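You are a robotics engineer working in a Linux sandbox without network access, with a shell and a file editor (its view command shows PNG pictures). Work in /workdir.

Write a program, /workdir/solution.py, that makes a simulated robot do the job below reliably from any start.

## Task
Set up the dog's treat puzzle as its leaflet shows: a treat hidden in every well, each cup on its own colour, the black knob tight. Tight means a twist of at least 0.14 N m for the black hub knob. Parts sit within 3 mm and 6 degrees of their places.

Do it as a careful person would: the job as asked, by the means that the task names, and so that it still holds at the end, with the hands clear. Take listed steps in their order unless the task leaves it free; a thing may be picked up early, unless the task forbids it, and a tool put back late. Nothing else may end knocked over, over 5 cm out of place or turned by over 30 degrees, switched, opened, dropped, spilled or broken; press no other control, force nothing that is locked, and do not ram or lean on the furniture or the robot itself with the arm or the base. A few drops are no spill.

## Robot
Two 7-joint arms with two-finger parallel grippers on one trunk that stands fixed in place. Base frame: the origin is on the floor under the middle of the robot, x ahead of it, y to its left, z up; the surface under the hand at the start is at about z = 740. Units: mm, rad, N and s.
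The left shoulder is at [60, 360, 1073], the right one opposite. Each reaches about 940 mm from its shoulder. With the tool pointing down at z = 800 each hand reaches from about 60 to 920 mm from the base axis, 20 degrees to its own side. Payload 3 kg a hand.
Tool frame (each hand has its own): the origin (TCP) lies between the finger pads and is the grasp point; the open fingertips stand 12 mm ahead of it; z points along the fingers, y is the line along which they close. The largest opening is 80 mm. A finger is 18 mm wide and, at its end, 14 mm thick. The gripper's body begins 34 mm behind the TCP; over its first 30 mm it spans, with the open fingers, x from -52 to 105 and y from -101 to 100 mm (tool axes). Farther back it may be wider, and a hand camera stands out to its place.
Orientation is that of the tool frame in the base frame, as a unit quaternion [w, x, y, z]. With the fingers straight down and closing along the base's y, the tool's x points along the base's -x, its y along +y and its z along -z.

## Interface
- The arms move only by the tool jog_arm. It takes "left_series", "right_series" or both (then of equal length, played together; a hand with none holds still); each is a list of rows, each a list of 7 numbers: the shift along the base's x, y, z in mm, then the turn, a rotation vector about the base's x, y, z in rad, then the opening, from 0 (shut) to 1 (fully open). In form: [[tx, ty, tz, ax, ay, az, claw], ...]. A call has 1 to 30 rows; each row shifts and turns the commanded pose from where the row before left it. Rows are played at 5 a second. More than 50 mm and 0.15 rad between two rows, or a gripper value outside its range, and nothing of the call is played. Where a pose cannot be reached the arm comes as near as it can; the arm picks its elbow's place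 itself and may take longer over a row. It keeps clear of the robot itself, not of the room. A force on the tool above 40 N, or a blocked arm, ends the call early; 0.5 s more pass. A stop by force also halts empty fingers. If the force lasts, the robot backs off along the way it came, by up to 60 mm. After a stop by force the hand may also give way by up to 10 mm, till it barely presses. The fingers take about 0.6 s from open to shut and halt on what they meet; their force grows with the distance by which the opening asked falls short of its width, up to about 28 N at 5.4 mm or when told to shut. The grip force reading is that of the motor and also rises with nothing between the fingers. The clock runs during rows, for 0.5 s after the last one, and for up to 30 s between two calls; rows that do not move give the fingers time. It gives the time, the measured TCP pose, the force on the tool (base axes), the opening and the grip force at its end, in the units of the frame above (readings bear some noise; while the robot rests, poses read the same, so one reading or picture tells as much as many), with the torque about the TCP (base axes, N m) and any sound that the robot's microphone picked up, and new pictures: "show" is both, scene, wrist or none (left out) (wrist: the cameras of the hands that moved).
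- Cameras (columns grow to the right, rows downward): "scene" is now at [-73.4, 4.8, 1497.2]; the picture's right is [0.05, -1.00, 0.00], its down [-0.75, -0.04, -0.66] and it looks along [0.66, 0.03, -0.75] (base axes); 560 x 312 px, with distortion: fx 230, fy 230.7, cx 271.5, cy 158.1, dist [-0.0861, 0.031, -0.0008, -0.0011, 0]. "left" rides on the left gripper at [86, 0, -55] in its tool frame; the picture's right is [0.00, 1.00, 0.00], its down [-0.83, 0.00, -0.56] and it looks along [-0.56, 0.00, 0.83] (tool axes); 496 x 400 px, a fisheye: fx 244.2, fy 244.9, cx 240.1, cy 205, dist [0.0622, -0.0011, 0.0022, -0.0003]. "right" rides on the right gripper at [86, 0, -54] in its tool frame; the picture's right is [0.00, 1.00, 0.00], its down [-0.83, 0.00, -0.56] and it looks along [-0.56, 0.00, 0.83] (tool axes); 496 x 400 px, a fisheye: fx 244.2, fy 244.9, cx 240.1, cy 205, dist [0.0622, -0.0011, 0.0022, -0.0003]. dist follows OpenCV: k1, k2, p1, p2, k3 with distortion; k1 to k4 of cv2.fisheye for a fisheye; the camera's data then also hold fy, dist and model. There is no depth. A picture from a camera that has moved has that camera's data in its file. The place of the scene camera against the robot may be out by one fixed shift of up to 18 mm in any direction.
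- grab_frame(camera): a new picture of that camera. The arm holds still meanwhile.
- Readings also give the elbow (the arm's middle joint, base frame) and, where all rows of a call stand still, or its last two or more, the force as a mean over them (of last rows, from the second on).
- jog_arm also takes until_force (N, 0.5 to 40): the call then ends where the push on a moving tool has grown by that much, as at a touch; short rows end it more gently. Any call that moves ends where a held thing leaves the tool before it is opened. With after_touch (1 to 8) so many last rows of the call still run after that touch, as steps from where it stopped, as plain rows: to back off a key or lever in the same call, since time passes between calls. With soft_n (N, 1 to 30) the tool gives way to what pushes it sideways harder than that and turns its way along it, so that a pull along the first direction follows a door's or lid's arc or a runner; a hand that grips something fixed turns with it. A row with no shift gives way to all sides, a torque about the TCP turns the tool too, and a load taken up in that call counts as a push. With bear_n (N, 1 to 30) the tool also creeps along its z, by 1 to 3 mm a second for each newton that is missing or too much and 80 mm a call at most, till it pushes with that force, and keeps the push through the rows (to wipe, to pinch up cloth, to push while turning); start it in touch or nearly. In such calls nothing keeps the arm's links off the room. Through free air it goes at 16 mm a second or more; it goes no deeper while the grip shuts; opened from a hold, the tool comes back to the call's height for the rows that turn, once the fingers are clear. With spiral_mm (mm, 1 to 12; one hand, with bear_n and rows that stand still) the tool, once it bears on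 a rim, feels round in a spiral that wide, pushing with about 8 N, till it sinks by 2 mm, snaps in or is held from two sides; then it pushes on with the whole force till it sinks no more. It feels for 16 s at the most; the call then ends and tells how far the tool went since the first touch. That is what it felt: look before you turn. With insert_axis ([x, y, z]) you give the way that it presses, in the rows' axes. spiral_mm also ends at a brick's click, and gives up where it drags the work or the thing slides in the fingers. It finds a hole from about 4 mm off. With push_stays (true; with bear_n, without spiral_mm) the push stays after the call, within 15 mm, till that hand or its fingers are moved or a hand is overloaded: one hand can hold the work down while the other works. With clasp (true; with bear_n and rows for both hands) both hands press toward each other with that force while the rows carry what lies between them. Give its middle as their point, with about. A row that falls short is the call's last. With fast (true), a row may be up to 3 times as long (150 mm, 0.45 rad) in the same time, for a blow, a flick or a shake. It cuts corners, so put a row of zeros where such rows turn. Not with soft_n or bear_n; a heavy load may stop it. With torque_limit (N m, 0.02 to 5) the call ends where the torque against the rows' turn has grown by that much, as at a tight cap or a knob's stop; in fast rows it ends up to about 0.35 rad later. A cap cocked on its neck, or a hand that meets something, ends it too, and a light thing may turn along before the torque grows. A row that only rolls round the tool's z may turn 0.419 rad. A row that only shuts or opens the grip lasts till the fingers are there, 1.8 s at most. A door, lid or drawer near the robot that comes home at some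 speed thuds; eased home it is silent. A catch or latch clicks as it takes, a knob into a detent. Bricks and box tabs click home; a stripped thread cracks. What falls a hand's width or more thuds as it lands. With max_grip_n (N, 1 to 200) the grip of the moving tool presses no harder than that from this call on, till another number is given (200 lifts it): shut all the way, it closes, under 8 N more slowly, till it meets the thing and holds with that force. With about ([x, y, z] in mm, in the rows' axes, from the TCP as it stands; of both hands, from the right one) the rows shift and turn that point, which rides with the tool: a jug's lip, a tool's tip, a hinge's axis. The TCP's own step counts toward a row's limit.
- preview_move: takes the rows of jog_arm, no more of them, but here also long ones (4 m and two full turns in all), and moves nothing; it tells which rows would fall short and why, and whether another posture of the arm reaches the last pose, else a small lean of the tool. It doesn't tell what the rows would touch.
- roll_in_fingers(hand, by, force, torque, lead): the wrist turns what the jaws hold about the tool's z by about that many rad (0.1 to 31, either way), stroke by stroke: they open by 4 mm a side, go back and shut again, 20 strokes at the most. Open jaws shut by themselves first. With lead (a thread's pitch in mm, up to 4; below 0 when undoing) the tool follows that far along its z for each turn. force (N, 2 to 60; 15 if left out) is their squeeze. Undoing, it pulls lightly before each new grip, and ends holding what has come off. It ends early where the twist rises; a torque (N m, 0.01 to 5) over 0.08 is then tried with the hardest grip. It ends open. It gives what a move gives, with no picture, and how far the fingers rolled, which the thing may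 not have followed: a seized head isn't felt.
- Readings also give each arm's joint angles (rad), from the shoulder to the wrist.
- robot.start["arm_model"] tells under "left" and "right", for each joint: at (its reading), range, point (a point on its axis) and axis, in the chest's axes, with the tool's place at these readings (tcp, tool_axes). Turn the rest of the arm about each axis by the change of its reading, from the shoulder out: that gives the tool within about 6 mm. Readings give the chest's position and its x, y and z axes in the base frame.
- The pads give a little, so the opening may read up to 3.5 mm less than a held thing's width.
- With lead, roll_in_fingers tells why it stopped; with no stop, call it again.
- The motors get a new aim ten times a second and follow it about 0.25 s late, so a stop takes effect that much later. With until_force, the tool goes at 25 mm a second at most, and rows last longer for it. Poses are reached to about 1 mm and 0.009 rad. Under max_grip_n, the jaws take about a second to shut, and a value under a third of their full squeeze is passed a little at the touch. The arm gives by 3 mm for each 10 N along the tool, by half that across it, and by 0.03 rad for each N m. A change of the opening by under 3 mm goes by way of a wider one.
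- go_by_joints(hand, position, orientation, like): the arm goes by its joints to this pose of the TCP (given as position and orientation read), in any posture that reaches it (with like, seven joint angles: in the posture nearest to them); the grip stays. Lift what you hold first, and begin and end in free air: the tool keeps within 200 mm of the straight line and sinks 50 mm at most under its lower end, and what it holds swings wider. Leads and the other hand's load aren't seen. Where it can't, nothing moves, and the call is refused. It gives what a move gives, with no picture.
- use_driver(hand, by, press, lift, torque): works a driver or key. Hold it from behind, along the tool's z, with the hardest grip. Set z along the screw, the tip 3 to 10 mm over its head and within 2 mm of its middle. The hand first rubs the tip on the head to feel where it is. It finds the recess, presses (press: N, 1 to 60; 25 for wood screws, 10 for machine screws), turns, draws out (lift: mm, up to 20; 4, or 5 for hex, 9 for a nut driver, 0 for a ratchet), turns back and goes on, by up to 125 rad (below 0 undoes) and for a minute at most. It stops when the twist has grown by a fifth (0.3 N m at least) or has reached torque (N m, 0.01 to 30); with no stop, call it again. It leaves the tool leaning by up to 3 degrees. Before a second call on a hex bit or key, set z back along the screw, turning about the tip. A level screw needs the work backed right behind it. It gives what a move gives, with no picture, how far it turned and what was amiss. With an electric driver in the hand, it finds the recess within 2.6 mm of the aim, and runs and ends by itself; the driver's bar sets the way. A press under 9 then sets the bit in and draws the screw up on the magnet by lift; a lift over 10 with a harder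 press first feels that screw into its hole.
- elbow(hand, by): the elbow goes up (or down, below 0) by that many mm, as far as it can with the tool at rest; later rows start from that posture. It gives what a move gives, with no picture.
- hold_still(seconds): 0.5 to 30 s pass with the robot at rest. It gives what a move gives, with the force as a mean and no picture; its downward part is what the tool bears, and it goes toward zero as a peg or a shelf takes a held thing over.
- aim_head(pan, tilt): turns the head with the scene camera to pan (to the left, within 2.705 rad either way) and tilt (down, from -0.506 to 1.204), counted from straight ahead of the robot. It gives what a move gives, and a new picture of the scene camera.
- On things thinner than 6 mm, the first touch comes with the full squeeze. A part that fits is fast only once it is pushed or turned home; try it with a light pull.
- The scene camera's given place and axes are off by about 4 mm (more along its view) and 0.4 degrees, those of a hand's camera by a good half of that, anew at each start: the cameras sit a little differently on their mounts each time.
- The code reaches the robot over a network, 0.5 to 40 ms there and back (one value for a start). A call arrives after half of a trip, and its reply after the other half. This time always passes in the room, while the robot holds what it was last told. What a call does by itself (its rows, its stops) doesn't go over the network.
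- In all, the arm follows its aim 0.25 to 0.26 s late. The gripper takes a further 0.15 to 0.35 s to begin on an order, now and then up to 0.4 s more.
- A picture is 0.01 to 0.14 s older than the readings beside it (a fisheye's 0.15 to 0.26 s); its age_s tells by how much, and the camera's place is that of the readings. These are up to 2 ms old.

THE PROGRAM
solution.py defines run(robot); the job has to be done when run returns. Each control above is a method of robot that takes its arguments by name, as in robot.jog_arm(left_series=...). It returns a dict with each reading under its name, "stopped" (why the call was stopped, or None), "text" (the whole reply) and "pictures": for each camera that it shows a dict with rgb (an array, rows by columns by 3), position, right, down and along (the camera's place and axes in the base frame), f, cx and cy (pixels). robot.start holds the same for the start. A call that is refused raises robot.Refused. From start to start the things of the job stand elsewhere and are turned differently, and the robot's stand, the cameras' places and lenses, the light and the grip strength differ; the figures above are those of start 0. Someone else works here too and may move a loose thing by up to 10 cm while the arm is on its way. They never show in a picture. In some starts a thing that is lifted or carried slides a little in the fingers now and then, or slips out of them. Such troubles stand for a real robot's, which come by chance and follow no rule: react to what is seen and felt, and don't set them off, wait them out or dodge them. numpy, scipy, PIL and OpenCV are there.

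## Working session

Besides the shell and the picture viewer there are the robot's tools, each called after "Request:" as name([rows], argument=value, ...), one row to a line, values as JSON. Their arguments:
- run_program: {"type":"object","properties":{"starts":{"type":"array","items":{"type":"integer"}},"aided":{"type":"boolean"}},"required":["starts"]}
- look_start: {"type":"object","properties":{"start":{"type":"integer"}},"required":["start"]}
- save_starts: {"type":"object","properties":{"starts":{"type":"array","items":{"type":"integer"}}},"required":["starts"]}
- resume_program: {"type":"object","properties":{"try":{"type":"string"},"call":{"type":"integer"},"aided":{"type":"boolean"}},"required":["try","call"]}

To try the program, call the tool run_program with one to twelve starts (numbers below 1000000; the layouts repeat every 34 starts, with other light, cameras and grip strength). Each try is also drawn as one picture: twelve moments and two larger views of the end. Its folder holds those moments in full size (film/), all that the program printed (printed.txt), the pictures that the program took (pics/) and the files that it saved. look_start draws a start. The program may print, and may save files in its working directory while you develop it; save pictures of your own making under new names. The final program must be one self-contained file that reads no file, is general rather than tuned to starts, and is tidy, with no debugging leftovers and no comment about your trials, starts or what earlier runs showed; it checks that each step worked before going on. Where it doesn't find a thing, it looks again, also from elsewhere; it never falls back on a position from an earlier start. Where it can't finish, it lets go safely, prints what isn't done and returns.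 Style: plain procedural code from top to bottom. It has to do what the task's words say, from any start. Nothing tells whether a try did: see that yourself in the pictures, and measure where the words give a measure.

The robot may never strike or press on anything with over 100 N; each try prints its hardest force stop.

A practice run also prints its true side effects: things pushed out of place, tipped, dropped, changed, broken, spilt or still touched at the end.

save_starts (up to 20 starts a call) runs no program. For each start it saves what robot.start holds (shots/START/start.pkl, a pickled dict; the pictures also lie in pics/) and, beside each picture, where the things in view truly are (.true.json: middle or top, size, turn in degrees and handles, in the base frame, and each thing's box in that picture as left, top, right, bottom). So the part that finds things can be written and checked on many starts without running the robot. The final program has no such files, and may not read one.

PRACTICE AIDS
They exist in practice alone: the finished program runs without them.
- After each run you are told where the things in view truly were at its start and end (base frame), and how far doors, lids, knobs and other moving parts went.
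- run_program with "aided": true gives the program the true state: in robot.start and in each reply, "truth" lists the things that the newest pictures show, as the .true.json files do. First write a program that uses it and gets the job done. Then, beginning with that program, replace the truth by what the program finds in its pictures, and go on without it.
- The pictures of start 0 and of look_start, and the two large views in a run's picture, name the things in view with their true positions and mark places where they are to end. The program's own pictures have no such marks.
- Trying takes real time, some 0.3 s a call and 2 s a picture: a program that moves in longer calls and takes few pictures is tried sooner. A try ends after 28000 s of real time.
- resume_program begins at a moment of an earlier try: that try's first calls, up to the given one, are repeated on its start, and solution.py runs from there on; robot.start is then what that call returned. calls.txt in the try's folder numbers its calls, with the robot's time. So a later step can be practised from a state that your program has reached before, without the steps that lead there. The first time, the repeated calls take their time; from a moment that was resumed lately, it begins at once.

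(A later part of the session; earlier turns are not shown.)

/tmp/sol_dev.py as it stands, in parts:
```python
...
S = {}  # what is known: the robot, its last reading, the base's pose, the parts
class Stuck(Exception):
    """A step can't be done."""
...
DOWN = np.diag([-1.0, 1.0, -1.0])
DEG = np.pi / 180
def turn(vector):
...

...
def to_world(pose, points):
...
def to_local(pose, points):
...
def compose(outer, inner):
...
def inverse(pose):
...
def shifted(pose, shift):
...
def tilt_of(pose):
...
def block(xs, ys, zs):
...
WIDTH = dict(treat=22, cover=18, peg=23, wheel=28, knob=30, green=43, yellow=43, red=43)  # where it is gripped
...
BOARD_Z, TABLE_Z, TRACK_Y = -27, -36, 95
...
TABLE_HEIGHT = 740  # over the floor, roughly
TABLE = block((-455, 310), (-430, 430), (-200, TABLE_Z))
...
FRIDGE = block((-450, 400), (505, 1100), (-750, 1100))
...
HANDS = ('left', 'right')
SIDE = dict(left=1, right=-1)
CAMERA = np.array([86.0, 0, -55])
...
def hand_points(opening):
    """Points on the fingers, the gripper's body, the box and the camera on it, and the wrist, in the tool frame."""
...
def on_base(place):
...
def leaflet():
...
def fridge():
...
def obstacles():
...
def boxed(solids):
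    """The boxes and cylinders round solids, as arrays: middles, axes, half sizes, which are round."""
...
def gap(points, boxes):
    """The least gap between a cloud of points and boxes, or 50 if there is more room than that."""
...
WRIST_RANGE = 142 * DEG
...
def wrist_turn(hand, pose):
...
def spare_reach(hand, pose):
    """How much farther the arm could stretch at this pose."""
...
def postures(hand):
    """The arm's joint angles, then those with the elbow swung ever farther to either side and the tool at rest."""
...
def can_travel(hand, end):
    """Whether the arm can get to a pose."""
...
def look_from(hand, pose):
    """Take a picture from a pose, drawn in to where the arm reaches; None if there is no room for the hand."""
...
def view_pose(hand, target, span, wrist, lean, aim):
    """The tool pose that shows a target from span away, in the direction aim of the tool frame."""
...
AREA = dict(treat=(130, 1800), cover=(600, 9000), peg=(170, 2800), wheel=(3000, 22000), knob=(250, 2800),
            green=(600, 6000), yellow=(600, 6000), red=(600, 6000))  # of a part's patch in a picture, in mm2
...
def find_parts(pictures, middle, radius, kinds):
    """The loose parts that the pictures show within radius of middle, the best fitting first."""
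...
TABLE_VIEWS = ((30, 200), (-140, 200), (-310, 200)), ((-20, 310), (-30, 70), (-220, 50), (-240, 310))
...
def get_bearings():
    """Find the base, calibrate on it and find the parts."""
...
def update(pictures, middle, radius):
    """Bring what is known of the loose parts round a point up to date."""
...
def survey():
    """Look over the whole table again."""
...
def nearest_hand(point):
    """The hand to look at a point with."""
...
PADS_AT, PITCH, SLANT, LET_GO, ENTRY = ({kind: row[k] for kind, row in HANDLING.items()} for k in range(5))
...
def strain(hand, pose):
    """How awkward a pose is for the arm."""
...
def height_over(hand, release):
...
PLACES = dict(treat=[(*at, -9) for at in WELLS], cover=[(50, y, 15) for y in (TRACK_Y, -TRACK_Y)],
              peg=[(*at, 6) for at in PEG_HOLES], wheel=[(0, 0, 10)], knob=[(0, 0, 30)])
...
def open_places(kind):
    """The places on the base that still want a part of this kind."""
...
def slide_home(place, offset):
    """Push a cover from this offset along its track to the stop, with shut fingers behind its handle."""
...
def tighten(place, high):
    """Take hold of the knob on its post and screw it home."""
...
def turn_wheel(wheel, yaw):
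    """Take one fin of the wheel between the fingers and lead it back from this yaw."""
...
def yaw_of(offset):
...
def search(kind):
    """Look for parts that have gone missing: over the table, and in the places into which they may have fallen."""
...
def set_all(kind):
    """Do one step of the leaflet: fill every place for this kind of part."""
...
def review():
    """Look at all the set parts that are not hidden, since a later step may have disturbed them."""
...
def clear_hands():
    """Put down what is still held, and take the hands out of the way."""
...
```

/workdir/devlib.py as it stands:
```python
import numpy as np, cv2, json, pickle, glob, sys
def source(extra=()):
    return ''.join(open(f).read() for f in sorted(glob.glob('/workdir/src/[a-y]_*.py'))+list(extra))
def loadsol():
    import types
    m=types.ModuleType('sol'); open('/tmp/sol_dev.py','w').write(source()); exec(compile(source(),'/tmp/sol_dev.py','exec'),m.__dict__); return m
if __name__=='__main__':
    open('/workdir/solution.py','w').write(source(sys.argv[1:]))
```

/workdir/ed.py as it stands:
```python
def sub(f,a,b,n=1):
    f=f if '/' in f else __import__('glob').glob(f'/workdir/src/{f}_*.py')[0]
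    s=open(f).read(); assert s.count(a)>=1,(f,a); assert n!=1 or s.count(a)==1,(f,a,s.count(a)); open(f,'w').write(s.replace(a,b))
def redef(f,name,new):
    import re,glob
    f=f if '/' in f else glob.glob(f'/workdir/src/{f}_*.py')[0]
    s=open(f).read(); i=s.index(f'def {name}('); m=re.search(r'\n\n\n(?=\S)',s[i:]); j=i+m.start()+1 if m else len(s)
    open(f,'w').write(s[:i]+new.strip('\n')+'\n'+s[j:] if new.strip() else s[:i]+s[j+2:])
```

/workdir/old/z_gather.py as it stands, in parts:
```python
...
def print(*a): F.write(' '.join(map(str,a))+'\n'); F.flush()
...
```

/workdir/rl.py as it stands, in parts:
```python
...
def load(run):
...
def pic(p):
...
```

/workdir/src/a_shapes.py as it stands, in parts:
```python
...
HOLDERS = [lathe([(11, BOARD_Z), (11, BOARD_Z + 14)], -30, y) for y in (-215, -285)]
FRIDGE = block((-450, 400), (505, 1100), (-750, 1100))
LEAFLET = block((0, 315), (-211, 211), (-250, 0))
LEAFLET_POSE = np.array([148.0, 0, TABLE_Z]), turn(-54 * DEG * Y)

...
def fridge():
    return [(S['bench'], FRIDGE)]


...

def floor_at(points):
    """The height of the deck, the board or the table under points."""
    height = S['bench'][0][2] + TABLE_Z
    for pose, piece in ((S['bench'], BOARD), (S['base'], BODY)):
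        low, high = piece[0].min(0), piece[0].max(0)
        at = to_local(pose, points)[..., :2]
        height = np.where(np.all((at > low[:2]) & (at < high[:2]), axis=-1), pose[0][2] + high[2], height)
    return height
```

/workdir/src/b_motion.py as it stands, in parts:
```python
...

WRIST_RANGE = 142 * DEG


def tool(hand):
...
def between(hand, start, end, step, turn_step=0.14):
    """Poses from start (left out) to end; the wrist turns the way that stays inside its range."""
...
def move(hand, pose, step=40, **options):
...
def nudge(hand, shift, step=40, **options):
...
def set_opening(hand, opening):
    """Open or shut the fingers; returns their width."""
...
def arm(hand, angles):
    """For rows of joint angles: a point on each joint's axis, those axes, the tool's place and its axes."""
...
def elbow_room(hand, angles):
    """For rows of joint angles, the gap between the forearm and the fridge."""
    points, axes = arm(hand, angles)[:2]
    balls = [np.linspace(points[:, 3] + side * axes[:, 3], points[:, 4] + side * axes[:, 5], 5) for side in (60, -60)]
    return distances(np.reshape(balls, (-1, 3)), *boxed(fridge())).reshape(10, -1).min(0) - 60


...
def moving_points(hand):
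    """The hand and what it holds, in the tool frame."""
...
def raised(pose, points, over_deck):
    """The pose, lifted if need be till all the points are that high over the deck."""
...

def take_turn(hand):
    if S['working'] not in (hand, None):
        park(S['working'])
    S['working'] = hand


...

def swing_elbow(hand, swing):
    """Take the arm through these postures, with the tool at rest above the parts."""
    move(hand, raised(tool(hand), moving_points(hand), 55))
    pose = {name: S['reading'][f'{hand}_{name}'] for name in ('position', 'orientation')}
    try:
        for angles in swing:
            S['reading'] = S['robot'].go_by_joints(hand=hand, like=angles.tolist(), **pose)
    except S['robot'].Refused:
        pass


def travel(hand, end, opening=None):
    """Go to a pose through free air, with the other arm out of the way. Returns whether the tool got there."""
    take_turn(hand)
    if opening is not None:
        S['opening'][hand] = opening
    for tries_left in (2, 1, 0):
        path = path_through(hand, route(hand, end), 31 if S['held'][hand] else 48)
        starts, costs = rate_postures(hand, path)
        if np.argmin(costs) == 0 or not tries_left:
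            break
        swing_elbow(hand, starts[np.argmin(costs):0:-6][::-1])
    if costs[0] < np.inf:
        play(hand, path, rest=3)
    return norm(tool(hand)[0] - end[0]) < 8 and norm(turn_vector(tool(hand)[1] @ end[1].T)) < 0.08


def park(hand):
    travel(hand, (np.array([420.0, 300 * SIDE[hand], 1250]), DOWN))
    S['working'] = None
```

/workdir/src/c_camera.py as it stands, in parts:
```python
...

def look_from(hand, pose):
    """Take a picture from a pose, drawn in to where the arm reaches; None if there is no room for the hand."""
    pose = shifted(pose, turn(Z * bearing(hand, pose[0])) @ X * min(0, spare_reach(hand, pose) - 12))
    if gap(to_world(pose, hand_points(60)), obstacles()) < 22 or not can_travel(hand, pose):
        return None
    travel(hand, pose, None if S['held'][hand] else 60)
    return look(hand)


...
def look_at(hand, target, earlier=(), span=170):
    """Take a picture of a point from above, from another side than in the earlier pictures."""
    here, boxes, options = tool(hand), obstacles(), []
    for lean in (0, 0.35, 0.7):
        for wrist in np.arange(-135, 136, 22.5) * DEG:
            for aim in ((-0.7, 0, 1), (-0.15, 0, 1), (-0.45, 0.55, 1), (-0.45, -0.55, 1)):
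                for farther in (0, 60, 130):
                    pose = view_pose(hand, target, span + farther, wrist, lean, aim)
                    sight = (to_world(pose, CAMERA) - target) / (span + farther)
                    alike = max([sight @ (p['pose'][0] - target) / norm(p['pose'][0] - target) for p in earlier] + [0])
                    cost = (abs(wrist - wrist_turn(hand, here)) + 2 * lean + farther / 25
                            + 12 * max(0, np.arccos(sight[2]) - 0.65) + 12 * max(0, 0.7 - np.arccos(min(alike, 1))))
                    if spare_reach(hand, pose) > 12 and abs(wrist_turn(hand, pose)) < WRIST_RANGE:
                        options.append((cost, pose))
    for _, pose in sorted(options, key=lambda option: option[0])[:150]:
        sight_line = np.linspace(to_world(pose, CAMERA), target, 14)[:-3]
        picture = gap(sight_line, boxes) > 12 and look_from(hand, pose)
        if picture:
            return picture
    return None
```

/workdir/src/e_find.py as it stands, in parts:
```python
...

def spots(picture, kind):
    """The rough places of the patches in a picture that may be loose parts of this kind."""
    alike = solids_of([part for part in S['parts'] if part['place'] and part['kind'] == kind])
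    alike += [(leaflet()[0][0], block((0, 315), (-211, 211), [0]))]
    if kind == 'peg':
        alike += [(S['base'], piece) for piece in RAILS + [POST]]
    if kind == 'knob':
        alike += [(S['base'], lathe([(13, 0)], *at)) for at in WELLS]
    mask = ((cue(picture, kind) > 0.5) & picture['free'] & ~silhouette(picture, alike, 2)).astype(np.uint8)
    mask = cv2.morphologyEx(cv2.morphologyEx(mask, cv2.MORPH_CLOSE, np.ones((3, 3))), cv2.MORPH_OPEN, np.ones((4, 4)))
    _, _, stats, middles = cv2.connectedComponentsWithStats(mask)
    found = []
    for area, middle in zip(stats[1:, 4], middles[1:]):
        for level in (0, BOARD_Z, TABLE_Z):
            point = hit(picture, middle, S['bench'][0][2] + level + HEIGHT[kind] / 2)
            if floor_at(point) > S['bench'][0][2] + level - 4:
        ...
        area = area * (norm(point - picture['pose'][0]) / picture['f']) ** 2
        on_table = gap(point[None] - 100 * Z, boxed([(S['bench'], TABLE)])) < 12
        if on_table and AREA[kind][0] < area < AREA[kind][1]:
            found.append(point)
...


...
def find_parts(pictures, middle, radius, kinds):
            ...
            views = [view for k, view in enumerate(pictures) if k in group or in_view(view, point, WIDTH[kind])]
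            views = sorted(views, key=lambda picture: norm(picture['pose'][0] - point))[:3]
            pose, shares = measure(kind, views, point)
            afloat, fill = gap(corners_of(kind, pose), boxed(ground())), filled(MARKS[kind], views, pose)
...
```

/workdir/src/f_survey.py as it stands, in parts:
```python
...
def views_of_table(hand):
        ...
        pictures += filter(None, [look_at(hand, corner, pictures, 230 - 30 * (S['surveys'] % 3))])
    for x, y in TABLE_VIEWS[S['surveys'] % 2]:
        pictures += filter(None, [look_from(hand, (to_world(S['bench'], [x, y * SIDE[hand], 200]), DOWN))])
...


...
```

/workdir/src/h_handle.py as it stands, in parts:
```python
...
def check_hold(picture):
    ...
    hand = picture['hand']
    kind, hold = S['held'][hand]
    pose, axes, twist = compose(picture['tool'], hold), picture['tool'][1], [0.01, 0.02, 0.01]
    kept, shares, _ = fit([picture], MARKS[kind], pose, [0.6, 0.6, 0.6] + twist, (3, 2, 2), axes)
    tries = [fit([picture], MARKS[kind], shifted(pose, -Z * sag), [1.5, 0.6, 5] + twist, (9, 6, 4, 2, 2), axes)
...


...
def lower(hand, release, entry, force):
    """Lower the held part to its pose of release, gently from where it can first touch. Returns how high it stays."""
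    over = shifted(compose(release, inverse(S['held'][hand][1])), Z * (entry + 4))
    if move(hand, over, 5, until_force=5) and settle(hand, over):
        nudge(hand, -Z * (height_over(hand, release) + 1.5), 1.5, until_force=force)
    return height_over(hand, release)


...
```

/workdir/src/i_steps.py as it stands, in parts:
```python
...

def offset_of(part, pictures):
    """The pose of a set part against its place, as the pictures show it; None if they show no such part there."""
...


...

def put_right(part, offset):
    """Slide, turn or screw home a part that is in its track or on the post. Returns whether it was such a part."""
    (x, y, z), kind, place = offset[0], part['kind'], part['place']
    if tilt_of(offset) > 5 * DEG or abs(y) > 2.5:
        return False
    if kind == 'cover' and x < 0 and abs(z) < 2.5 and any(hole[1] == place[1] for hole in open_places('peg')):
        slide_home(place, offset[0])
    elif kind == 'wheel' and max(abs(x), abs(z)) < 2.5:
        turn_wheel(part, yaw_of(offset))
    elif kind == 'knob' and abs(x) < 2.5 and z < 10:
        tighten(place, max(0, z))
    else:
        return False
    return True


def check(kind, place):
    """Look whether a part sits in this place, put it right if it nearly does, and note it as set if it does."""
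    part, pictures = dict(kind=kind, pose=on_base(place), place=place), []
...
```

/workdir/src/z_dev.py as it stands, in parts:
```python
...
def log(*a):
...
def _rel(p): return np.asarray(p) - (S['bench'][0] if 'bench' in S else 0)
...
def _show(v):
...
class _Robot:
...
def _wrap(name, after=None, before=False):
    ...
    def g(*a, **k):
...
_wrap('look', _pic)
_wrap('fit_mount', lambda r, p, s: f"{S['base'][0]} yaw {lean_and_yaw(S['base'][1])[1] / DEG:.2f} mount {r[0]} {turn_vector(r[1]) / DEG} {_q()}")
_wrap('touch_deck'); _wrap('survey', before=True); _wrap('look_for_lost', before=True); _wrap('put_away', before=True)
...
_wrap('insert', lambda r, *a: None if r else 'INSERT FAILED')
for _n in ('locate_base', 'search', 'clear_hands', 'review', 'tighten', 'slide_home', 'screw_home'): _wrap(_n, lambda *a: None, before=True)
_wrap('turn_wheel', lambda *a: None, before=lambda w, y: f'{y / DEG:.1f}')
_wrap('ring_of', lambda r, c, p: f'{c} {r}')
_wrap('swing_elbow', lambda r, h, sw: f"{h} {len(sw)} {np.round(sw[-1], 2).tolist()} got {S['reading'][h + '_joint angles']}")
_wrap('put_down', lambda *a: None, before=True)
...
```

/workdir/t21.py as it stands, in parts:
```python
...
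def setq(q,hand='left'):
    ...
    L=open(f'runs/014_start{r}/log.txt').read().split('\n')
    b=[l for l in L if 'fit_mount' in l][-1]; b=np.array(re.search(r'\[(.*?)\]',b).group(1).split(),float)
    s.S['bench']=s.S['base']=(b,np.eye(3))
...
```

```bash
cd /workdir; export OMP_NUM_THREADS=1; cat > e1.py <<'E'
from ed import *
sub('a',"""FRIDGE = block((-450, 400), (505, 1100), (-750, 1100))
""","""FRIDGE = block((-450, 400), (505, 1100), (-750, 1100))
PANEL = block((234, 900), (440, 1100), (-750, 1100))  # the wall that stands out beyond the fridge
""")
sub('a',"return [(S['bench'], FRIDGE)]","return [(S['bench'], FRIDGE), (S['bench'], PANEL)]")
sub('b',"WRIST_RANGE = 142 * DEG\n","WRIST_RANGE = 142 * DEG\nREST = np.array([0.165, -0.6, 0, 2.18, 0, 1.56, 0.165])  # joint angles of an arm that is out of the way\n")
sub('b',".reshape(10, -1).min(0) - 60",".reshape(-1, len(angles)).min(0) - 60")
redef('b','route','''
def cleared(pose, points):
    """The pose, moved if need be till the points are above all the parts and off the fridge."""
    pose = raised(pose, points, 47)
    while gap(to_world(pose, points), boxed(fridge())) < 3:
        pose = shifted(pose, -8 * Y)
    return pose


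def route(hand, end):
    """Poses that lead up, across above all the parts, round the leaflet if need be, and down."""
    start, points = tool(hand), moving_points(hand)
    for limit in (np.inf, 100, 40, -20):
        corners = [shifted(pose, -X * max(0, pose[0][0] - S['bench'][0][0] - limit)) for pose in (start, end)]
        across = [cleared(pose, points) for pose in corners[:1] + between(hand, *corners, 60, 0.4)]
        if all(gap(to_world(pose, points), boxed(leaflet())) > 15 for pose in across[1:-1]):
            break
    poses = [raised(start, points, 47)] + across + [raised(end, points, 47)]
    return [a for a, b in zip(poses, poses[1:] + [end]) if norm(b[0] - a[0]) + 100 * norm(b[1] - a[1]) > 0.01] + [end]
''')
redef('b','take_turn','''
def take_postures(hand, series, poses):
    """Go by the joints to each of the poses, in the posture nearest to the one given for it."""
    try:
        for angles, (position, R) in zip(series, poses):
            S['reading'] = S['robot'].go_by_joints(hand=hand, like=angles.tolist(), position=position.tolist(),
                                                   orientation=np.roll(Rotation.from_matrix(R).as_quat(), 1).tolist())
    except S['robot'].Refused:
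        pass


def swing_elbow(hand, swing):
    """Take the arm through these postures, with the tool at rest above the parts."""
    move(hand, raised(tool(hand), moving_points(hand), 55))
    take_postures(hand, swing, [tool(hand)] * len(swing))


def unwind(hand):
    """Take the arm by its joints to its posture of rest."""
    move(hand, raised(tool(hand), moving_points(hand), 55))
    series = np.linspace(S['reading'][hand + '_joint angles'], REST, 5)[1:]
    take_postures(hand, series, zip(*arm(hand, series)[2:]))


def take_turn(hand):
    """Get the other arm out of the way, and this one out of a posture in which its wrist is bent over."""
    if S['working'] not in (hand, None):
        park(S['working'])
    S['working'], angles = hand, S['reading'][hand + '_joint angles']
    if abs(angles[4]) > 1.5 or angles[5] < 0.1:
        unwind(hand)
''')
s=open('src/b_motion.py').read()
i=s.rindex('def swing_elbow'); j=s.index('def travel(')
open('src/b_motion.py','w').write(s[:i]+s[j:])
redef('b','park','''
def park(hand):
    rest = next(zip(*arm(hand, REST[None])[2:]))
    if not travel(hand, rest):
        unwind(hand)
    if norm(tool(hand)[0] - rest[0]) > 100:
        raise Stuck(f"the {hand} arm can't get out of the way")
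    S['working'] = None
''')
sub('h',"""    over = shifted(compose(release, inverse(S['held'][hand][1])), Z * (entry + 4))
""","""    kind, hold = S['held'][hand]
    over = shifted(compose(release, inverse(hold)), Z * (entry + 4))
""")
sub('h',"nudge(hand, -Z * (height_over(hand, release) + 1.5), 1.5, until_force=force)","nudge(hand, -Z * (height_over(hand, release) + 1.5 * (0 in LET_GO[kind])), 1.5, until_force=force)")
sub('i','''def offset_of(''','''def straighten(place, offset):
    """Take a peg that leans in its hole by its head, draw it upright and press it home."""
    lean = S['base'][1] @ X * 1.5 * offset[0]
    point = on_base(place)[0] + lean + Z * (PADS_AT['peg'] + 7 + max(0, offset[2]))
    grips = [(point, S['base'][1] @ turn(Z * spin) @ DOWN) for spin in (0, np.pi)]
    hand, grip = min(((hand, grip) for hand in HANDS for grip in grips), key=lambda option: strain(*option))
    if travel(hand, shifted(grip, 35 * Z), 54):
        if move(hand, grip, 3, until_force=3):
            set_opening(hand, 0)
            nudge(hand, -lean, 1, until_force=8)
            nudge(hand, -Z * (max(0, offset[2]) + 1), 1, until_force=4)
            set_opening(hand, WIDTH['peg'] + 12)
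        nudge(hand, 40 * Z, 12)


def offset_of(''')
redef('i','put_right','''
def put_right(part, offset):
    """Straighten, slide, turn or screw home a part that is nearly in place. Returns whether it was such a part."""
    (x, y, z), kind, place = offset[0], part['kind'], part['place']
    if kind == 'peg' and np.hypot(x, y) < 10:
        straighten(place, offset[0])
    elif tilt_of(offset) > 5 * DEG or abs(y) > 2.5:
        return False
    elif kind == 'cover' and x < 0 and abs(z) < 2.5 and any(hole[1] == place[1] for hole in open_places('peg')):
        slide_home(place, offset[0])
    elif kind == 'wheel' and max(abs(x), abs(z)) < 2.5:
        turn_wheel(part, yaw_of(offset))
    elif kind == 'knob' and abs(x) < 2.5 and z < 10:
        tighten(place, max(0, z))
    else:
        return False
    return True
''')
sub('z',"for _n in ('locate_base',","_wrap('unwind', lambda r, h: f\"{h} {S['reading'][h + '_joint angles']}\", before=lambda h: f\"{h} {_show(tool(h))} {S['reading'][h + '_joint angles']}\")\nfor _n in ('straighten', 'locate_base',") if False else None
sub('/workdir/src/z_dev.py',"for _n in ('locate_base',","_wrap('unwind', lambda r, h: f\"{h} {S['reading'][h + '_joint angles']}\", before=lambda h: f\"{h} {_show(tool(h))} {S['reading'][h + '_joint angles']}\")\nfor _n in ('straighten', 'locate_base',")
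E
python3 e1.py; python3 devlib.py; python3 chk.py
cat > t28.py <<'E'
from t21 import *
import glob
for f in glob.glob('runs/01[4-8]*/log.txt'):
    L=open(f).read().split('\n')
    b=[l for l in L if 'fit_mount' in l]
    if not b: continue
    b=np.array(re.search(r'\[(.*?)\]',b[-1]).group(1).split(),float); s.S['bench']=s.S['base']=(b,np.eye(3)); seen=set()
    for l in L:
        if 'travel -> FAILED' in l or ('swing_elbow' in l and 'got' in l):
            try: q=np.array(eval(l[l.rindex('['):]))
            except Exception: continue
            h='left' if 'left' in l else 'right'
            if len(q)!=7 or not (abs(q[4])>1.5 or q[5]<0.1) or tuple(q.round(0)) in seen: continue
            seen.add(tuple(q.round(0)))
            Q=np.linspace(q,s.REST,41); _,_,P,R=s.arm(h,Q); H=[s.to_world(p,s.hand_points(60)) for p in zip(P,R)]
            z=np.array([x[:,2].min()-b[2] for x in H]); g=np.array([s.gap(x,s.boxed(s.leaflet()+s.fridge())) for x in H]); e=s.elbow_room(h,Q)
            print(f[5:16],h[0],q,(P[0]-b).round(),f'z0 {z[0]:.0f} dip {z.min()-z[0]:.0f} gap {g[0]:.0f} {g.min():.0f} elbow {e[0]:.0f} {e.min():.0f} ymin {(P[:,1]*s.SIDE[h]).min():.0f}')
E
python3 t28.py | tail -50
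```

```text
unused []
018_start44 l [ 0.96  0.23 -0.22  2.49 -1.84  0.51 -0.59] [-216.  -97.   72.] z0 57 dip 0 gap 50 50 elbow 307 197 ymin 55
018_start44 l [-0.03  0.61  0.32  2.28 -1.99 -0.37  0.68] [-240.  -75.   25.] z0 10 dip 0 gap 50 50 elbow 197 197 ymin 77
018_start44 l [-0.18  0.56  0.55  2.18 -2.51 -0.39  1.27] [-239.  -77.   69.] z0 54 dip 0 gap 50 50 elbow 185 185 ymin 69
018_start44 l [-0.05  1.15 -0.39  0.79 -2.53 -0.57  1.62] [174. 339.  97.] z0 58 dip 0 gap 46 46 elbow 34 34 ymin 300
018_start44 l [ 1.    0.68 -0.68  1.8  -2.35 -0.54  1.41] [-103.  -79.   86.] z0 60 dip 0 gap 50 50 elbow 368 187 ymin 46
018_start44 l [ 0.85  0.63 -0.63  1.89 -2.29 -0.5   0.02] [-91. -21.  77.] z0 53 dip 0 gap 50 50 elbow 332 186 ymin 109
018_start44 l [-0.21  0.39  0.67  2.36 -2.5   0.3  -0.78] [-160.  -63.   69.] z0 54 dip 0 gap 50 50 elbow 196 196 ymin 89
014_start14 l [-0.69  0.55  0.7   2.19 -2.27  0.14 -0.12] [-93. 216.  79.] z0 43 dip 0 gap 50 50 elbow -17 -17 ymin 267
014_start14 l [-0.62  0.55  0.56  2.29 -1.31 -0.06 -0.74] [-93. 211.  72.] z0 40 dip 0 gap 50 50 elbow -16 -16 ymin 262
014_start14 l [-0.56  0.55  0.5   2.24 -1.71 -0.08 -0.34] [-114.  204.   62.] z0 29 dip 0 gap 50 50 elbow -7 -7 ymin 255
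018_start49 l [ 0.31  0.39 -0.07  2.31  0.26  0.09 -2.61] [-70. 141.  80.] z0 56 dip 0 gap 50 50 elbow 183 156 ymin 232
018_start49 l [ 0.52  0.48 -0.02  2.37  0.41 -0.41 -3.31] [-89.  28.  90.] z0 75 dip 0 gap 50 50 elbow 243 157 ymin 126
018_start45 l [ 1.5   0.43 -0.98  2.41 -2.63  0.2   0.13] [-211.  155.   73.] z0 58 dip 0 gap 50 50 elbow 221 49 ymin 138
018_start45 l [ 0.75  0.44 -0.46  2.11 -2.48 -0.35  1.27] [-195.  146.   79.] z0 52 dip 0 gap 50 50 elbow 142 54 ymin 122
018_start45 l [ 0.38  0.4  -0.13  2.16 -2.58 -0.46  1.87] [-242.  168.   74.] z0 60 dip 0 gap 50 50 elbow 94 57 ymin 137
018_start45 l [ 0.74  0.43 -0.44  2.1  -2.5  -0.36  1.3 ] [-195.  146.   81.] z0 55 dip 0 gap 50 50 elbow 140 55 ymin 120
018_start45 l [ 0.61  0.42 -0.26  2.06 -2.75 -0.34  1.55] [-195.  146.   82.] z0 55 dip 0 gap 50 50 elbow 129 57 ymin 109
018_start45 l [ 1.17  0.39 -0.71  2.21 -2.36 -0.37  1.66] [-260.   81.   93.] z0 69 dip 0 gap 50 50 elbow 184 53 ymin 56
018_start45 l [ 1.1   0.41 -0.53  2.15 -2.58 -0.32  0.39] [-271.   55.   79.] z0 55 dip 0 gap 50 50 elbow 194 57 ymin 18
018_start45 l [ 0.86  0.46 -0.3   2.11 -2.86 -0.57  1.82] [-314.  109.   65.] z0 52 dip 0 gap 50 50 elbow 182 57 ymin 22
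018_start45 r [ 0.38  0.41  0.33  2.43 -0.1  -0.06 -2.85] [-239.   19.   62.] z0 39 dip 0 gap 50 50 elbow 506 506 ymin -21
018_start45 r [ 0.04  0.45  0.55  2.35 -0.97  0.07 -2.16] [-240.   15.   75.] z0 54 dip 0 gap 50 50 elbow 569 569 ymin -17
018_start45 r [ 0.26  0.47  0.31  2.32 -1.21 -0.12 -1.9 ] [-253.   28.   67.] z0 42 dip 0 gap 50 50 elbow 575 575 ymin -30
018_start45 r [ 0.11  0.51  0.48  2.2  -1.89 -0.04 -1.32] [-261.   38.   76.] z0 51 dip 0 gap 50 50 elbow 520 520 ymin -40
018_start45 r [ 0.12  0.49  0.47  2.2  -1.87 -0.04 -1.33] [-261.   38.   80.] z0 56 dip 0 gap 50 50 elbow 520 520 ymin -40
018_start45 r [ 0.01  0.55  0.62  2.19 -2.06  0.04 -1.2 ] [-269.   46.   74.] z0 50 dip 0 gap 50 50 elbow 503 503 ymin -47
018_start45 l [ 1.51  0.41 -1.07  2.46 -2.24 -0.49  1.1 ] [-354.  136.   72.] z0 54 dip 0 gap 50 50 elbow 209 45 ymin 93
018_start45 l [ 1.72  0.8  -1.24  2.24 -2.18 -0.39  0.12] [-244.  117.   73.] z0 58 dip -7 gap 50 50 elbow 284 45 ymin 90
018_start45 l [ 1.62  0.69 -1.06  2.16 -2.65 -0.33  0.59] [-244.  118.   73.] z0 58 dip -7 gap 50 50 elbow 299 50 ymin 56
018_start45 l [ 1.14  0.5  -0.53  2.09 -2.44 -0.33  0.25] [-275.   17.   63.] z0 38 dip 0 gap 50 50 elbow 219 57 ymin -13
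018_start45 l [ 1.11  0.46 -0.47  2.06 -2.63 -0.35  0.45] [-275.   18.   79.] z0 55 dip 0 gap 50 50 elbow 212 57 ymin -22
018_start45 l [ 1.27  0.62 -0.77  1.98 -2.61 -0.53  0.2 ] [-242.   81.   75.] z0 61 dip 0 gap 50 50 elbow 247 53 ymin 21
018_start45 l [ 0.24  0.63  0.15  1.81 -1.99 -0.04  0.64] [-59.  25.  94.] z0 56 dip 0 gap 50 50 elbow 103 57 ymin 26
014_start22 r [-1.56  0.65  1.71  2.82 -1.52  0.45 -0.64] [-245. -135.  133.] z0 105 dip -62 gap 50 50 elbow 702 623 ymin 183
018_start53 l [ 1.04  0.41 -0.4   2.51  0.6  -0.2  -0.03] [-221.   69.   71.] z0 56 dip 0 gap 50 50 elbow 254 117 ymin 103
018_start57 r [ 0.75  0.41 -0.07  2.33 -0.18  0.06 -2.86] [-149.   61.   71.] z0 56 dip 0 gap 50 50 elbow 448 448 ymin -13
017_start56 r [ 0.28  0.18  0.55  2.61 -1.7   0.77 -0.55] [-253.  -34.   73.] z0 58 dip 0 gap 50 50 elbow 457 457 ymin 83
```

```bash
cd /workdir; export OMP_NUM_THREADS=1; cat > t29.py <<'E'
from t21 import *
h='left'; setq(s.REST); P=s.postures(h)
for q in P[:9]:
    a=s.arm(h,q[None]); print(q,a[2][0].round(),a[0][0,3].round())
E
python3 t29.py
```

```text
[ 0.17 -0.6   0.    2.18  0.    1.56  0.17] [ 418.  300. 1252.] [ -49.  378. 1380.]
[ 0.31 -0.6  -0.1   2.18 -0.06  1.56  0.23] [ 418.  300. 1252.] [ -44.  402. 1380.]
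[ 0.02 -0.6   0.1   2.18  0.06  1.56  0.1 ] [ 418.  300. 1252.] [ -52.  353. 1380.]
[ 0.46 -0.62 -0.21  2.18 -0.12  1.57  0.29] [ 418.  300. 1252.] [ -37.  427. 1377.]
[-0.13 -0.62  0.21  2.18  0.12  1.57  0.04] [ 418.  300. 1252.] [ -54.  328. 1377.]
[ 0.61 -0.64 -0.3   2.18 -0.18  1.58  0.36] [ 418.  300. 1252.] [ -29.  452. 1373.]
[-0.28 -0.64  0.3   2.18  0.18  1.58 -0.03] [ 418.  300. 1252.] [ -54.  302. 1373.]
[ 0.75 -0.67 -0.4   2.17 -0.24  1.6   0.43] [ 418.  300. 1252.] [ -18.  477. 1368.]
[-0.42 -0.67  0.4   2.17  0.24  1.6  -0.1 ] [ 418.  300. 1252.] [ -52.  275. 1368.]
```

```bash
cd /workdir; export OMP_NUM_THREADS=1; cat > e1.py <<'E'
from ed import *
sub('b',"[0.165, -0.6, 0, 2.18, 0, 1.56, 0.165]","[-0.13, -0.62, 0.21, 2.18, 0.12, 1.57, 0.04]")
sub('b',"""    move(hand, raised(tool(hand), moving_points(hand), 55))
    series""","""    move(hand, raised(tool(hand), moving_points(hand), 100))
    series""")
sub('a','''def floor_at(points):''','''def off_table(point):
    """How far a point lies beyond the table's edge; less than 0 within it."""
    low, high = TABLE[0].min(0), TABLE[0].max(0)
    return (np.abs(to_local(S['bench'], point) - (low + high) / 2) - (high - low) / 2)[:2].max()


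def floor_at(points):''')
sub('e',"""        on_table = gap(point[None] - 100 * Z, boxed([(S['bench'], TABLE)])) < 12
        if on_table and AREA""","""        if off_table(point) < 12 and AREA""")
redef('c','look_at','''
def view_cost(target, sight, earlier):
    """The cost of seeing a point from a direction: from low down, as before, or without the table behind it."""
    alike = max([sight @ (p['pose'][0] - target) / norm(p['pose'][0] - target) for p in earlier] + [0])
    return (12 * max(0, np.arccos(sight[2]) - 0.65) + 12 * max(0, 0.7 - np.arccos(min(alike, 1)))
            + 0.25 * max(0, off_table(target - 44 * sight) + 16))


def look_at(hand, target, earlier=(), span=170):
    """Take a picture of a point from above, from another side than in the earlier pictures."""
    here, boxes, options = tool(hand), obstacles(), []
    for lean in (0, 0.35, 0.7):
        for wrist in np.arange(-135, 136, 22.5) * DEG:
            for aim in ((-0.7, 0, 1), (-0.15, 0, 1), (-0.45, 0.55, 1), (-0.45, -0.55, 1)):
                for farther in (0, 60, 130):
                    pose = view_pose(hand, target, span + farther, wrist, lean, aim)
                    sight = (to_world(pose, CAMERA) - target) / (span + farther)
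                    cost = abs(wrist - wrist_turn(hand, here)) + 2 * lean + farther / 25
                    if spare_reach(hand, pose) > 12 and abs(wrist_turn(hand, pose)) < WRIST_RANGE:
                        options.append((cost + view_cost(target, sight, earlier), pose))
    for _, pose in sorted(options, key=lambda option: option[0])[:150]:
        sight_line = np.linspace(to_world(pose, CAMERA), target, 14)[:-3]
        picture = gap(sight_line, boxes) > 12 and look_from(hand, pose)
        if picture:
            return picture
    return None
''')
sub('c',"""    here, boxes, options = tool(hand), obstacles(), []
""","""    take_turn(hand)
    here, boxes, options = tool(hand), obstacles(), []
""")
sub('e',"""            views = sorted(views, key=lambda picture: norm(picture['pose'][0] - point))[:3]
""","""            backed = [view for view in views if kind != 'peg' or table_behind(view, point)]
            views = sorted(backed or views, key=lambda picture: norm(picture['pose'][0] - point))[:3]
""")
sub('e','''def spots(''','''def table_behind(picture, point):
    """Whether a picture shows a tall part at this point against the table; a peg is lost against the grey floor."""
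    return off_table(point + 35 * (point - picture['pose'][0]) / norm(point - picture['pose'][0])) < -7


def spots(''')
sub('f',"""    for x, y in TABLE_VIEWS""","""    for x in (130, -60, -250) if S['surveys'] else ():
        pictures += filter(None, [look_at(hand, to_world(S['bench'], [x, 420 * SIDE[hand], -14]), span=200)])
    for x, y in TABLE_VIEWS""")
E
python3 e1.py; python3 devlib.py; python3 chk.py; cat > t26.py <<'E'
from rl import *
L=load('018_start45'); c0=np.array([846,-417,762.]); T=[]
for cs in ((25,28,31),(625,628,634),(1109,1117),(1222,1225,1228),(628,1117),(1225,1117)):
    P=[pic(L[c]) for c in cs]; s.S['parts']=[]
    print(cs,[s.table_behind(p,c0) for p in P],[(np.round(f['pose'][0]-c0,1),round(s.tilt_of(f['pose'])/s.DEG),round(f['score'],2),f['sure']) for f in s.find_parts(P,c0,60,['peg'])])
E
python3 t26.py; python3 -c "
from t21 import *
print(s.arm('right',s.REST[None])[2:], s.arm('right',s.REST[None])[0][0,3])"
```

```text
unused []
(25, 28, 31) [np.False_, np.True_, np.False_] [(array([0.6, 2.7, 0.3]), 0, np.float64(2.06), False)]
(625, 628, 634) [np.False_, np.True_, np.False_] [(array([-0.2,  0.8, -0.2]), 0, np.float64(2.05), False)]
(1109, 1117) [np.False_, np.True_] [(array([-0.5,  0.5, -0.2]), 0, np.float64(1.99), False)]
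(1222, 1225, 1228) [np.False_, np.True_, np.False_] [(array([ 0. ,  1.1, -0.2]), 0, np.float64(2.07), False)]
(628, 1117) [np.True_, np.True_] [(array([-0.3,  0.6, -0.2]), 0, np.float64(2.11), np.True_)]
(1225, 1117) [np.True_, np.True_] [(array([-0.3,  0.6, -0.2]), 0, np.float64(2.09), np.True_)]
(array([[ 416.61, -298.39, 1252.16]]), array([[[-1., -0.,  0.],
        [-0.,  1., -0.],
        [-0., -0., -1.]]])) [ -54.82 -327.74 1376.94]
```

```bash
cd /workdir; export OMP_NUM_THREADS=1; cat > e1.py <<'E'
from ed import *
sub('c','''def look_from(hand, pose):''','''def has_room(pose):
    return gap(to_world(pose, hand_points(60)), obstacles()) > 22


def look_from(hand, pose):''')
sub('c',"if gap(to_world(pose, hand_points(60)), obstacles()) < 22 or not can_travel(hand, pose):","if not has_room(pose) or not can_travel(hand, pose):")
sub('c',"""    for _, pose in sorted(options, key=lambda option: option[0])[:150]:
        sight_line = np.linspace(to_world(pose, CAMERA), target, 14)[:-3]
        picture = gap(sight_line, boxes) > 12 and look_from(hand, pose)
        if picture:
            return picture
    return None
""","""    poses = (pose for _, pose in sorted(options, key=lambda option: option[0])
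             if gap(np.linspace(to_world(pose, CAMERA), target, 14)[:-3], boxes) > 12 and has_room(pose))
    return next(filter(None, (look_from(hand, pose) for pose in islice(poses, 80))), None)
""")
E
python3 e1.py; python3 devlib.py; python3 chk.py; cat devlib.py src/z_exp.py
```

```text
unused []
import numpy as np, cv2, json, pickle, glob, sys
def source(extra=()):
    return ''.join(open(f).read() for f in sorted(glob.glob('/workdir/src/[a-y]_*.py'))+list(extra))
def loadsol():
    import types
    m=types.ModuleType('sol'); open('/tmp/sol_dev.py','w').write(source()); exec(compile(source(),'/tmp/sol_dev.py','exec'),m.__dict__); return m
if __name__=='__main__':
    open('/workdir/solution.py','w').write(source(sys.argv[1:]))

# ---- experiments, keyed by where the base is
_set_all, _insert, _let_go, _screw = set_all, insert, let_go, screw_home
def _mode():
    b = np.round((S['bench'][0][:2] - [5, 2]) / 50) * 50 + [5, 2]
    return _MODES.get((int(b[0]), int(b[1]), int(round(_D['x0']))))
def set_all(kind):
    m = _mode()
    if m == 'knob' and kind not in ('wheel', 'knob'): return
    if m == 'spiral' and kind not in ('cover', 'peg', 'wheel', 'green'): return
    if m == 'spiral' and kind == 'green' and wanted(kind):
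        log('FAKE BASE MOVE'); move_base((S['base'][0] + [-45, 30, 0], turn(Z * 0.15) @ S['base'][1]))
    _set_all(kind)
def insert(hand, release, entry):
    kind = S['held'][hand][0]
    if _mode() == 'spiral' and _D.get('done') != (kind, wanted(kind)):
        _D['done'] = (kind, wanted(kind)); release = shifted(release, np.array([1.2, 2.2, 0]) * (1.5 if kind == 'green' else 1)); log('FAKE ERROR')
    r = _insert(hand, release, entry)
    if _mode() == 'knob' and kind == 'wheel' and r:
        t = tool(hand); c = compose(t, S['held'][hand][1])[0]; R = turn(Z * 0.5); log('FAKE YAW'); move(hand, (c + R @ (t[0] - c) + Z, R @ t[1]))
    return r
def screw_home(hand):
    r = _screw(hand)
    if _mode() == 'knob':
        move(hand, (S['base'][0] + Z * 38, tool(hand)[1]), 4, until_force=3); settle(hand, (S['base'][0] + Z * 38, tool(hand)[1])); set_opening(hand, 0)
        def step(a, show):
            S['reading'] = S['robot'].jog_arm(**{hand + '_series': [[0, 0, 0, 0, 0, a, 0]] + [[0] * 7] * 3}, **show)
            return lean_and_yaw(tool(hand)[1] @ DOWN)[1] / DEG, S['reading'][hand + '_wrist_torque'][2]
        def state(): step(0, dict(show='scene')); log([(t['name'].split()[-1], t['centre'], t['yaw']) for t in _D['truth'] if t['name'].split()[-1] in ('knob', 'wheel', 'base')])
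        state(); out = []
        for i in range(16):
            out.append(step(-0.008, {}))
            if abs(out[-1][1]) > 0.2: break
        log('ON', ' '.join(f'{a:.1f}:{b:.2f}' for a, b in out)); state()
        log('OFF', ' '.join('%.1f:%.2f' % step(0.015, {}) for i in range(30))); state()
        set_opening(hand, 46); nudge(hand, 40 * Z, 12)
    return r
_run2 = run
def run(robot):
    _D['x0'] = robot.start['right_position'][1]; _run2(robot)
_MODES = {(655, 102, -156): 'knob', (655, 52, -285): 'spiral'}
```

```bash
cd /workdir; cat > src/z_exp.py <<'E'

# ---- experiment
def _exp(robot):
    S.update(robot=robot, reading=robot.start, working=None, parts=[], surveys=0, wood={}, tight=False,
             deck=TABLE_HEIGHT - TABLE_Z, opening=dict.fromkeys(HANDS, 80), held=dict.fromkeys(HANDS),
             mount=dict.fromkeys(HANDS, (np.zeros(3), np.eye(3))))
    get_bearings(); set_all('peg')
    for place, way in zip(PLACES['peg'], (Y, -X)):
        hand = nearest_hand(on_base(place)[0]); R = S['base'][1] @ turn(Z * (np.pi / 2 if way is Y else 0)) @ DOWN
        at = on_base(place)[0] + Z * 26 - way * 27
        travel(hand, (at + 30 * Z, R), 0); move(hand, (at, R), 4, until_force=3); nudge(hand, way * 19, 1, until_force=9); log('PUSHED', _rel(tool(hand)[0]))
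        nudge(hand, -way * 5); nudge(hand, 40 * Z, 12)
    review()
    for hand in HANDS:
        take_turn(hand); R = turn(-0.9 * Y) @ turn(Z * 0.3) @ DOWN
        travel(hand, (S['base'][0] + [-240, 80 * SIDE[hand], 80], R)); log('TWIST', S['reading'][hand + '_joint angles'])
        travel(hand, (S['base'][0] + [-140, 0, 80], DOWN))
    survey(); clear_hands()
_run = _exp
E
python3 devlib.py src/z_dev.py src/z_exp.py; python3 -c "import solution"
```

```text
(no output)
```

Request:
run_program(starts=[79,104,120], aided=true)

```text
start 79: the program ran to its end; ended at 415 s after 254 calls; force stops 0; side effects: none; picture: runs/019_start79/film.png
truly, at the start (base frame, mm): liver treat middle [497.0, 156.0, 751.0], turned -91.0 degrees; liver treat middle [523.0, 113.0, 757.0], turned 141.0 degrees; liver treat middle [479.0, -153.0, 748.0], turned 176.0 degrees; liver treat middle [453.0, 149.0, 748.0], turned -65.0 degrees; liver treat middle [428.0, 31.0, 748.0], turned 132.0 degrees; liver treat middle [520.0, 55.0, 757.0], turned -158.0 degrees; liver treat middle [550.0, -121.0, 757.0], turned -94.0 degrees; red hiding cup middle [497.0, -237.0, 763.0], turned -156.0 degrees; yellow hiding cup middle [854.0, -352.0, 763.0], turned -162.0 degrees; green hiding cup middle [850.0, -248.0, 763.0], turned 96.0 degrees; orange sliding cover middle [519.0, -30.0, 764.0], turned 35.0 degrees; white locking peg middle [846.0, -417.0, 762.0], turned 52.0 degrees; orange sliding cover middle [635.0, 297.0, 764.0], turned -90.0 degrees; white locking peg middle [568.0, -193.0, 771.0], turned -110.0 degrees; purple spinner wheel middle [760.0, 252.0, 759.0], turned -90.0 degrees; black hub knob middle [435.0, -172.0, 749.0], turned -174.0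 degrees
truly, at the end (base frame, mm): liver treat middle [497.0, 156.0, 751.0], turned -91.0 degrees; liver treat middle [523.0, 113.0, 757.0], turned 141.0 degrees; liver treat middle [479.0, -153.0, 748.0], turned 176.0 degrees; liver treat middle [453.0, 149.0, 748.0], turned -65.0 degrees; liver treat middle [428.0, 31.0, 748.0], turned 132.0 degrees; liver treat middle [520.0, 55.0, 757.0], turned -158.0 degrees; liver treat middle [550.0, -121.0, 757.0], turned -94.0 degrees; red hiding cup middle [497.0, -237.0, 763.0], turned -156.0 degrees; yellow hiding cup middle [854.0, -352.0, 763.0], turned -162.0 degrees; green hiding cup middle [850.0, -248.0, 763.0], turned 96.0 degrees; orange sliding cover middle [519.0, -30.0, 764.0], turned 35.0 degrees; white locking peg middle [711.0, -94.0, 782.0], turned 78.0 degrees; orange sliding cover middle [635.0, 297.0, 764.0], turned -90.0 degrees; white locking peg middle [715.0, 96.0, 782.0], turned -81.0 degrees; purple spinner wheel middle [760.0, 252.0, 759.0], turned -90.0 degrees; black hub knob middle [435.0, -172.0, 749.0], turned -174.0 degrees

start 104: the program ran to its end; ended at 417 s after 237 calls; force stops 0; side effects: none; picture: runs/019_start104/film.png
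truly, at the start (base frame, mm): liver treat middle [562.0, -86.0, 757.0], turned 64.0 degrees; liver treat middle [542.0, 286.0, 757.0], turned -27.0 degrees; liver treat middle [575.0, -179.0, 757.0], turned -1.0 degrees; liver treat middle [572.0, -290.0, 757.0], turned -45.0 degrees; liver treat middle [433.0, 122.0, 748.0], turned 166.0 degrees; liver treat middle [559.0, 53.0, 757.0], turned 92.0 degrees; liver treat middle [449.0, 45.0, 748.0], turned 138.0 degrees; red hiding cup middle [539.0, -17.0, 766.0], turned 45.0 degrees; yellow hiding cup middle [770.0, -228.0, 766.0], turned -90.0 degrees; green hiding cup middle [770.0, -303.0, 766.0], turned -90.0 degrees; orange sliding cover middle [535.0, 228.0, 764.0], turned -179.0 degrees; white locking peg middle [828.0, -363.0, 762.0], turned -15.0 degrees; orange sliding cover middle [535.0, 368.0, 764.0], turned 27.0 degrees; white locking peg middle [496.0, -150.0, 762.0], turned -39.0 degrees; purple spinner wheel middle [760.0, 302.0, 759.0], turned -90.0 degrees; black hub knob middle [845.0, -207.0, 756.0], turned 174.0 degrees
truly, at the end (base frame, mm): liver treat middle [562.0, -86.0, 757.0], turned 64.0 degrees; liver treat middle [542.0, 286.0, 757.0], turned -27.0 degrees; liver treat middle [575.0, -179.0, 757.0], turned -1.0 degrees; liver treat middle [572.0, -290.0, 757.0], turned -45.0 degrees; liver treat middle [433.0, 122.0, 748.0], turned 166.0 degrees; liver treat middle [559.0, 53.0, 757.0], turned 92.0 degrees; liver treat middle [449.0, 45.0, 748.0], turned 138.0 degrees; red hiding cup middle [539.0, -17.0, 766.0], turned 45.0 degrees; yellow hiding cup middle [770.0, -228.0, 766.0], turned -90.0 degrees; green hiding cup middle [770.0, -303.0, 766.0], turned -90.0 degrees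; orange sliding cover middle [535.0, 228.0, 764.0], turned -179.0 degrees; white locking peg middle [711.0, -42.0, 782.0], turned 10.0 degrees; orange sliding cover middle [535.0, 368.0, 764.0], turned 27.0 degrees; white locking peg middle [716.0, 149.0, 782.0], turned -12.0 degrees; purple spinner wheel middle [760.0, 302.0, 759.0], turned -90.0 degrees; black hub knob middle [845.0, -207.0, 756.0], turned 174.0 degrees

start 120: the program ran to its end; ended at 405 s after 246 calls; force stops 1, the hardest at 40 N; side effects: none; picture: runs/019_start120/film.png
truly, at the start (base frame, mm): liver treat middle [498.0, 371.0, 757.0], turned 89.0 degrees; liver treat middle [395.0, 92.0, 748.0], turned -13.0 degrees; liver treat middle [369.0, 139.0, 748.0], turned -149.0 degrees; liver treat middle [443.0, -81.0, 748.0], turned -172.0 degrees; liver treat middle [509.0, 305.0, 757.0], turned -34.0 degrees; liver treat middle [477.0, 28.0, 757.0], turned 25.0 degrees; liver treat middle [469.0, 187.0, 757.0], turned -110.0 degrees; red hiding cup middle [805.0, -286.0, 762.0], turned 44.0 degrees; yellow hiding cup middle [492.0, -280.0, 766.0], turned 93.0 degrees; green hiding cup middle [720.0, -303.0, 766.0], turned -90.0 degrees; orange sliding cover middle [585.0, 267.0, 764.0], turned -90.0 degrees; white locking peg middle [465.0, -158.0, 771.0], turned 178.0 degrees; orange sliding cover middle [443.0, 313.0, 761.0], turned 115.0 degrees; white locking peg middle [793.0, -366.0, 762.0], turned 134.0 degrees; purple spinner wheel middle [710.0, 302.0, 759.0], turned -90.0 degrees; black hub knob middle [516.0, -148.0, 757.0], turned 179.0 degrees
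truly, at the end (base frame, mm): liver treat middle [498.0, 371.0, 757.0], turned 89.0 degrees; liver treat middle [378.0, 56.0, 748.0], turned -10.0 degrees; liver treat middle [372.0, 123.0, 748.0], turned -144.0 degrees; liver treat middle [443.0, -81.0, 748.0], turned -172.0 degrees; liver treat middle [509.0, 305.0, 757.0], turned -34.0 degrees; liver treat middle [477.0, 28.0, 757.0], turned 25.0 degrees; liver treat middle [469.0, 187.0, 757.0], turned -110.0 degrees; red hiding cup middle [805.0, -286.0, 762.0], turned 44.0 degrees; yellow hiding cup middle [492.0, -280.0, 766.0], turned 93.0 degrees; green hiding cup middle [720.0, -303.0, 766.0], turned -90.0 degrees; orange sliding cover middle [585.0, 267.0, 764.0], turned -90.0 degrees; white locking peg middle [666.0, 146.0, 782.0], turned -151.0 degrees; orange sliding cover middle [443.0, 313.0, 761.0], turned 115.0 degrees; white locking peg middle [662.0, -44.0, 782.0], turned 154.0 degrees; purple spinner wheel middle [710.0, 302.0, 759.0], turned -90.0 degrees; black hub knob middle [516.0, -148.0, 757.0], turned 179.0 degrees
```

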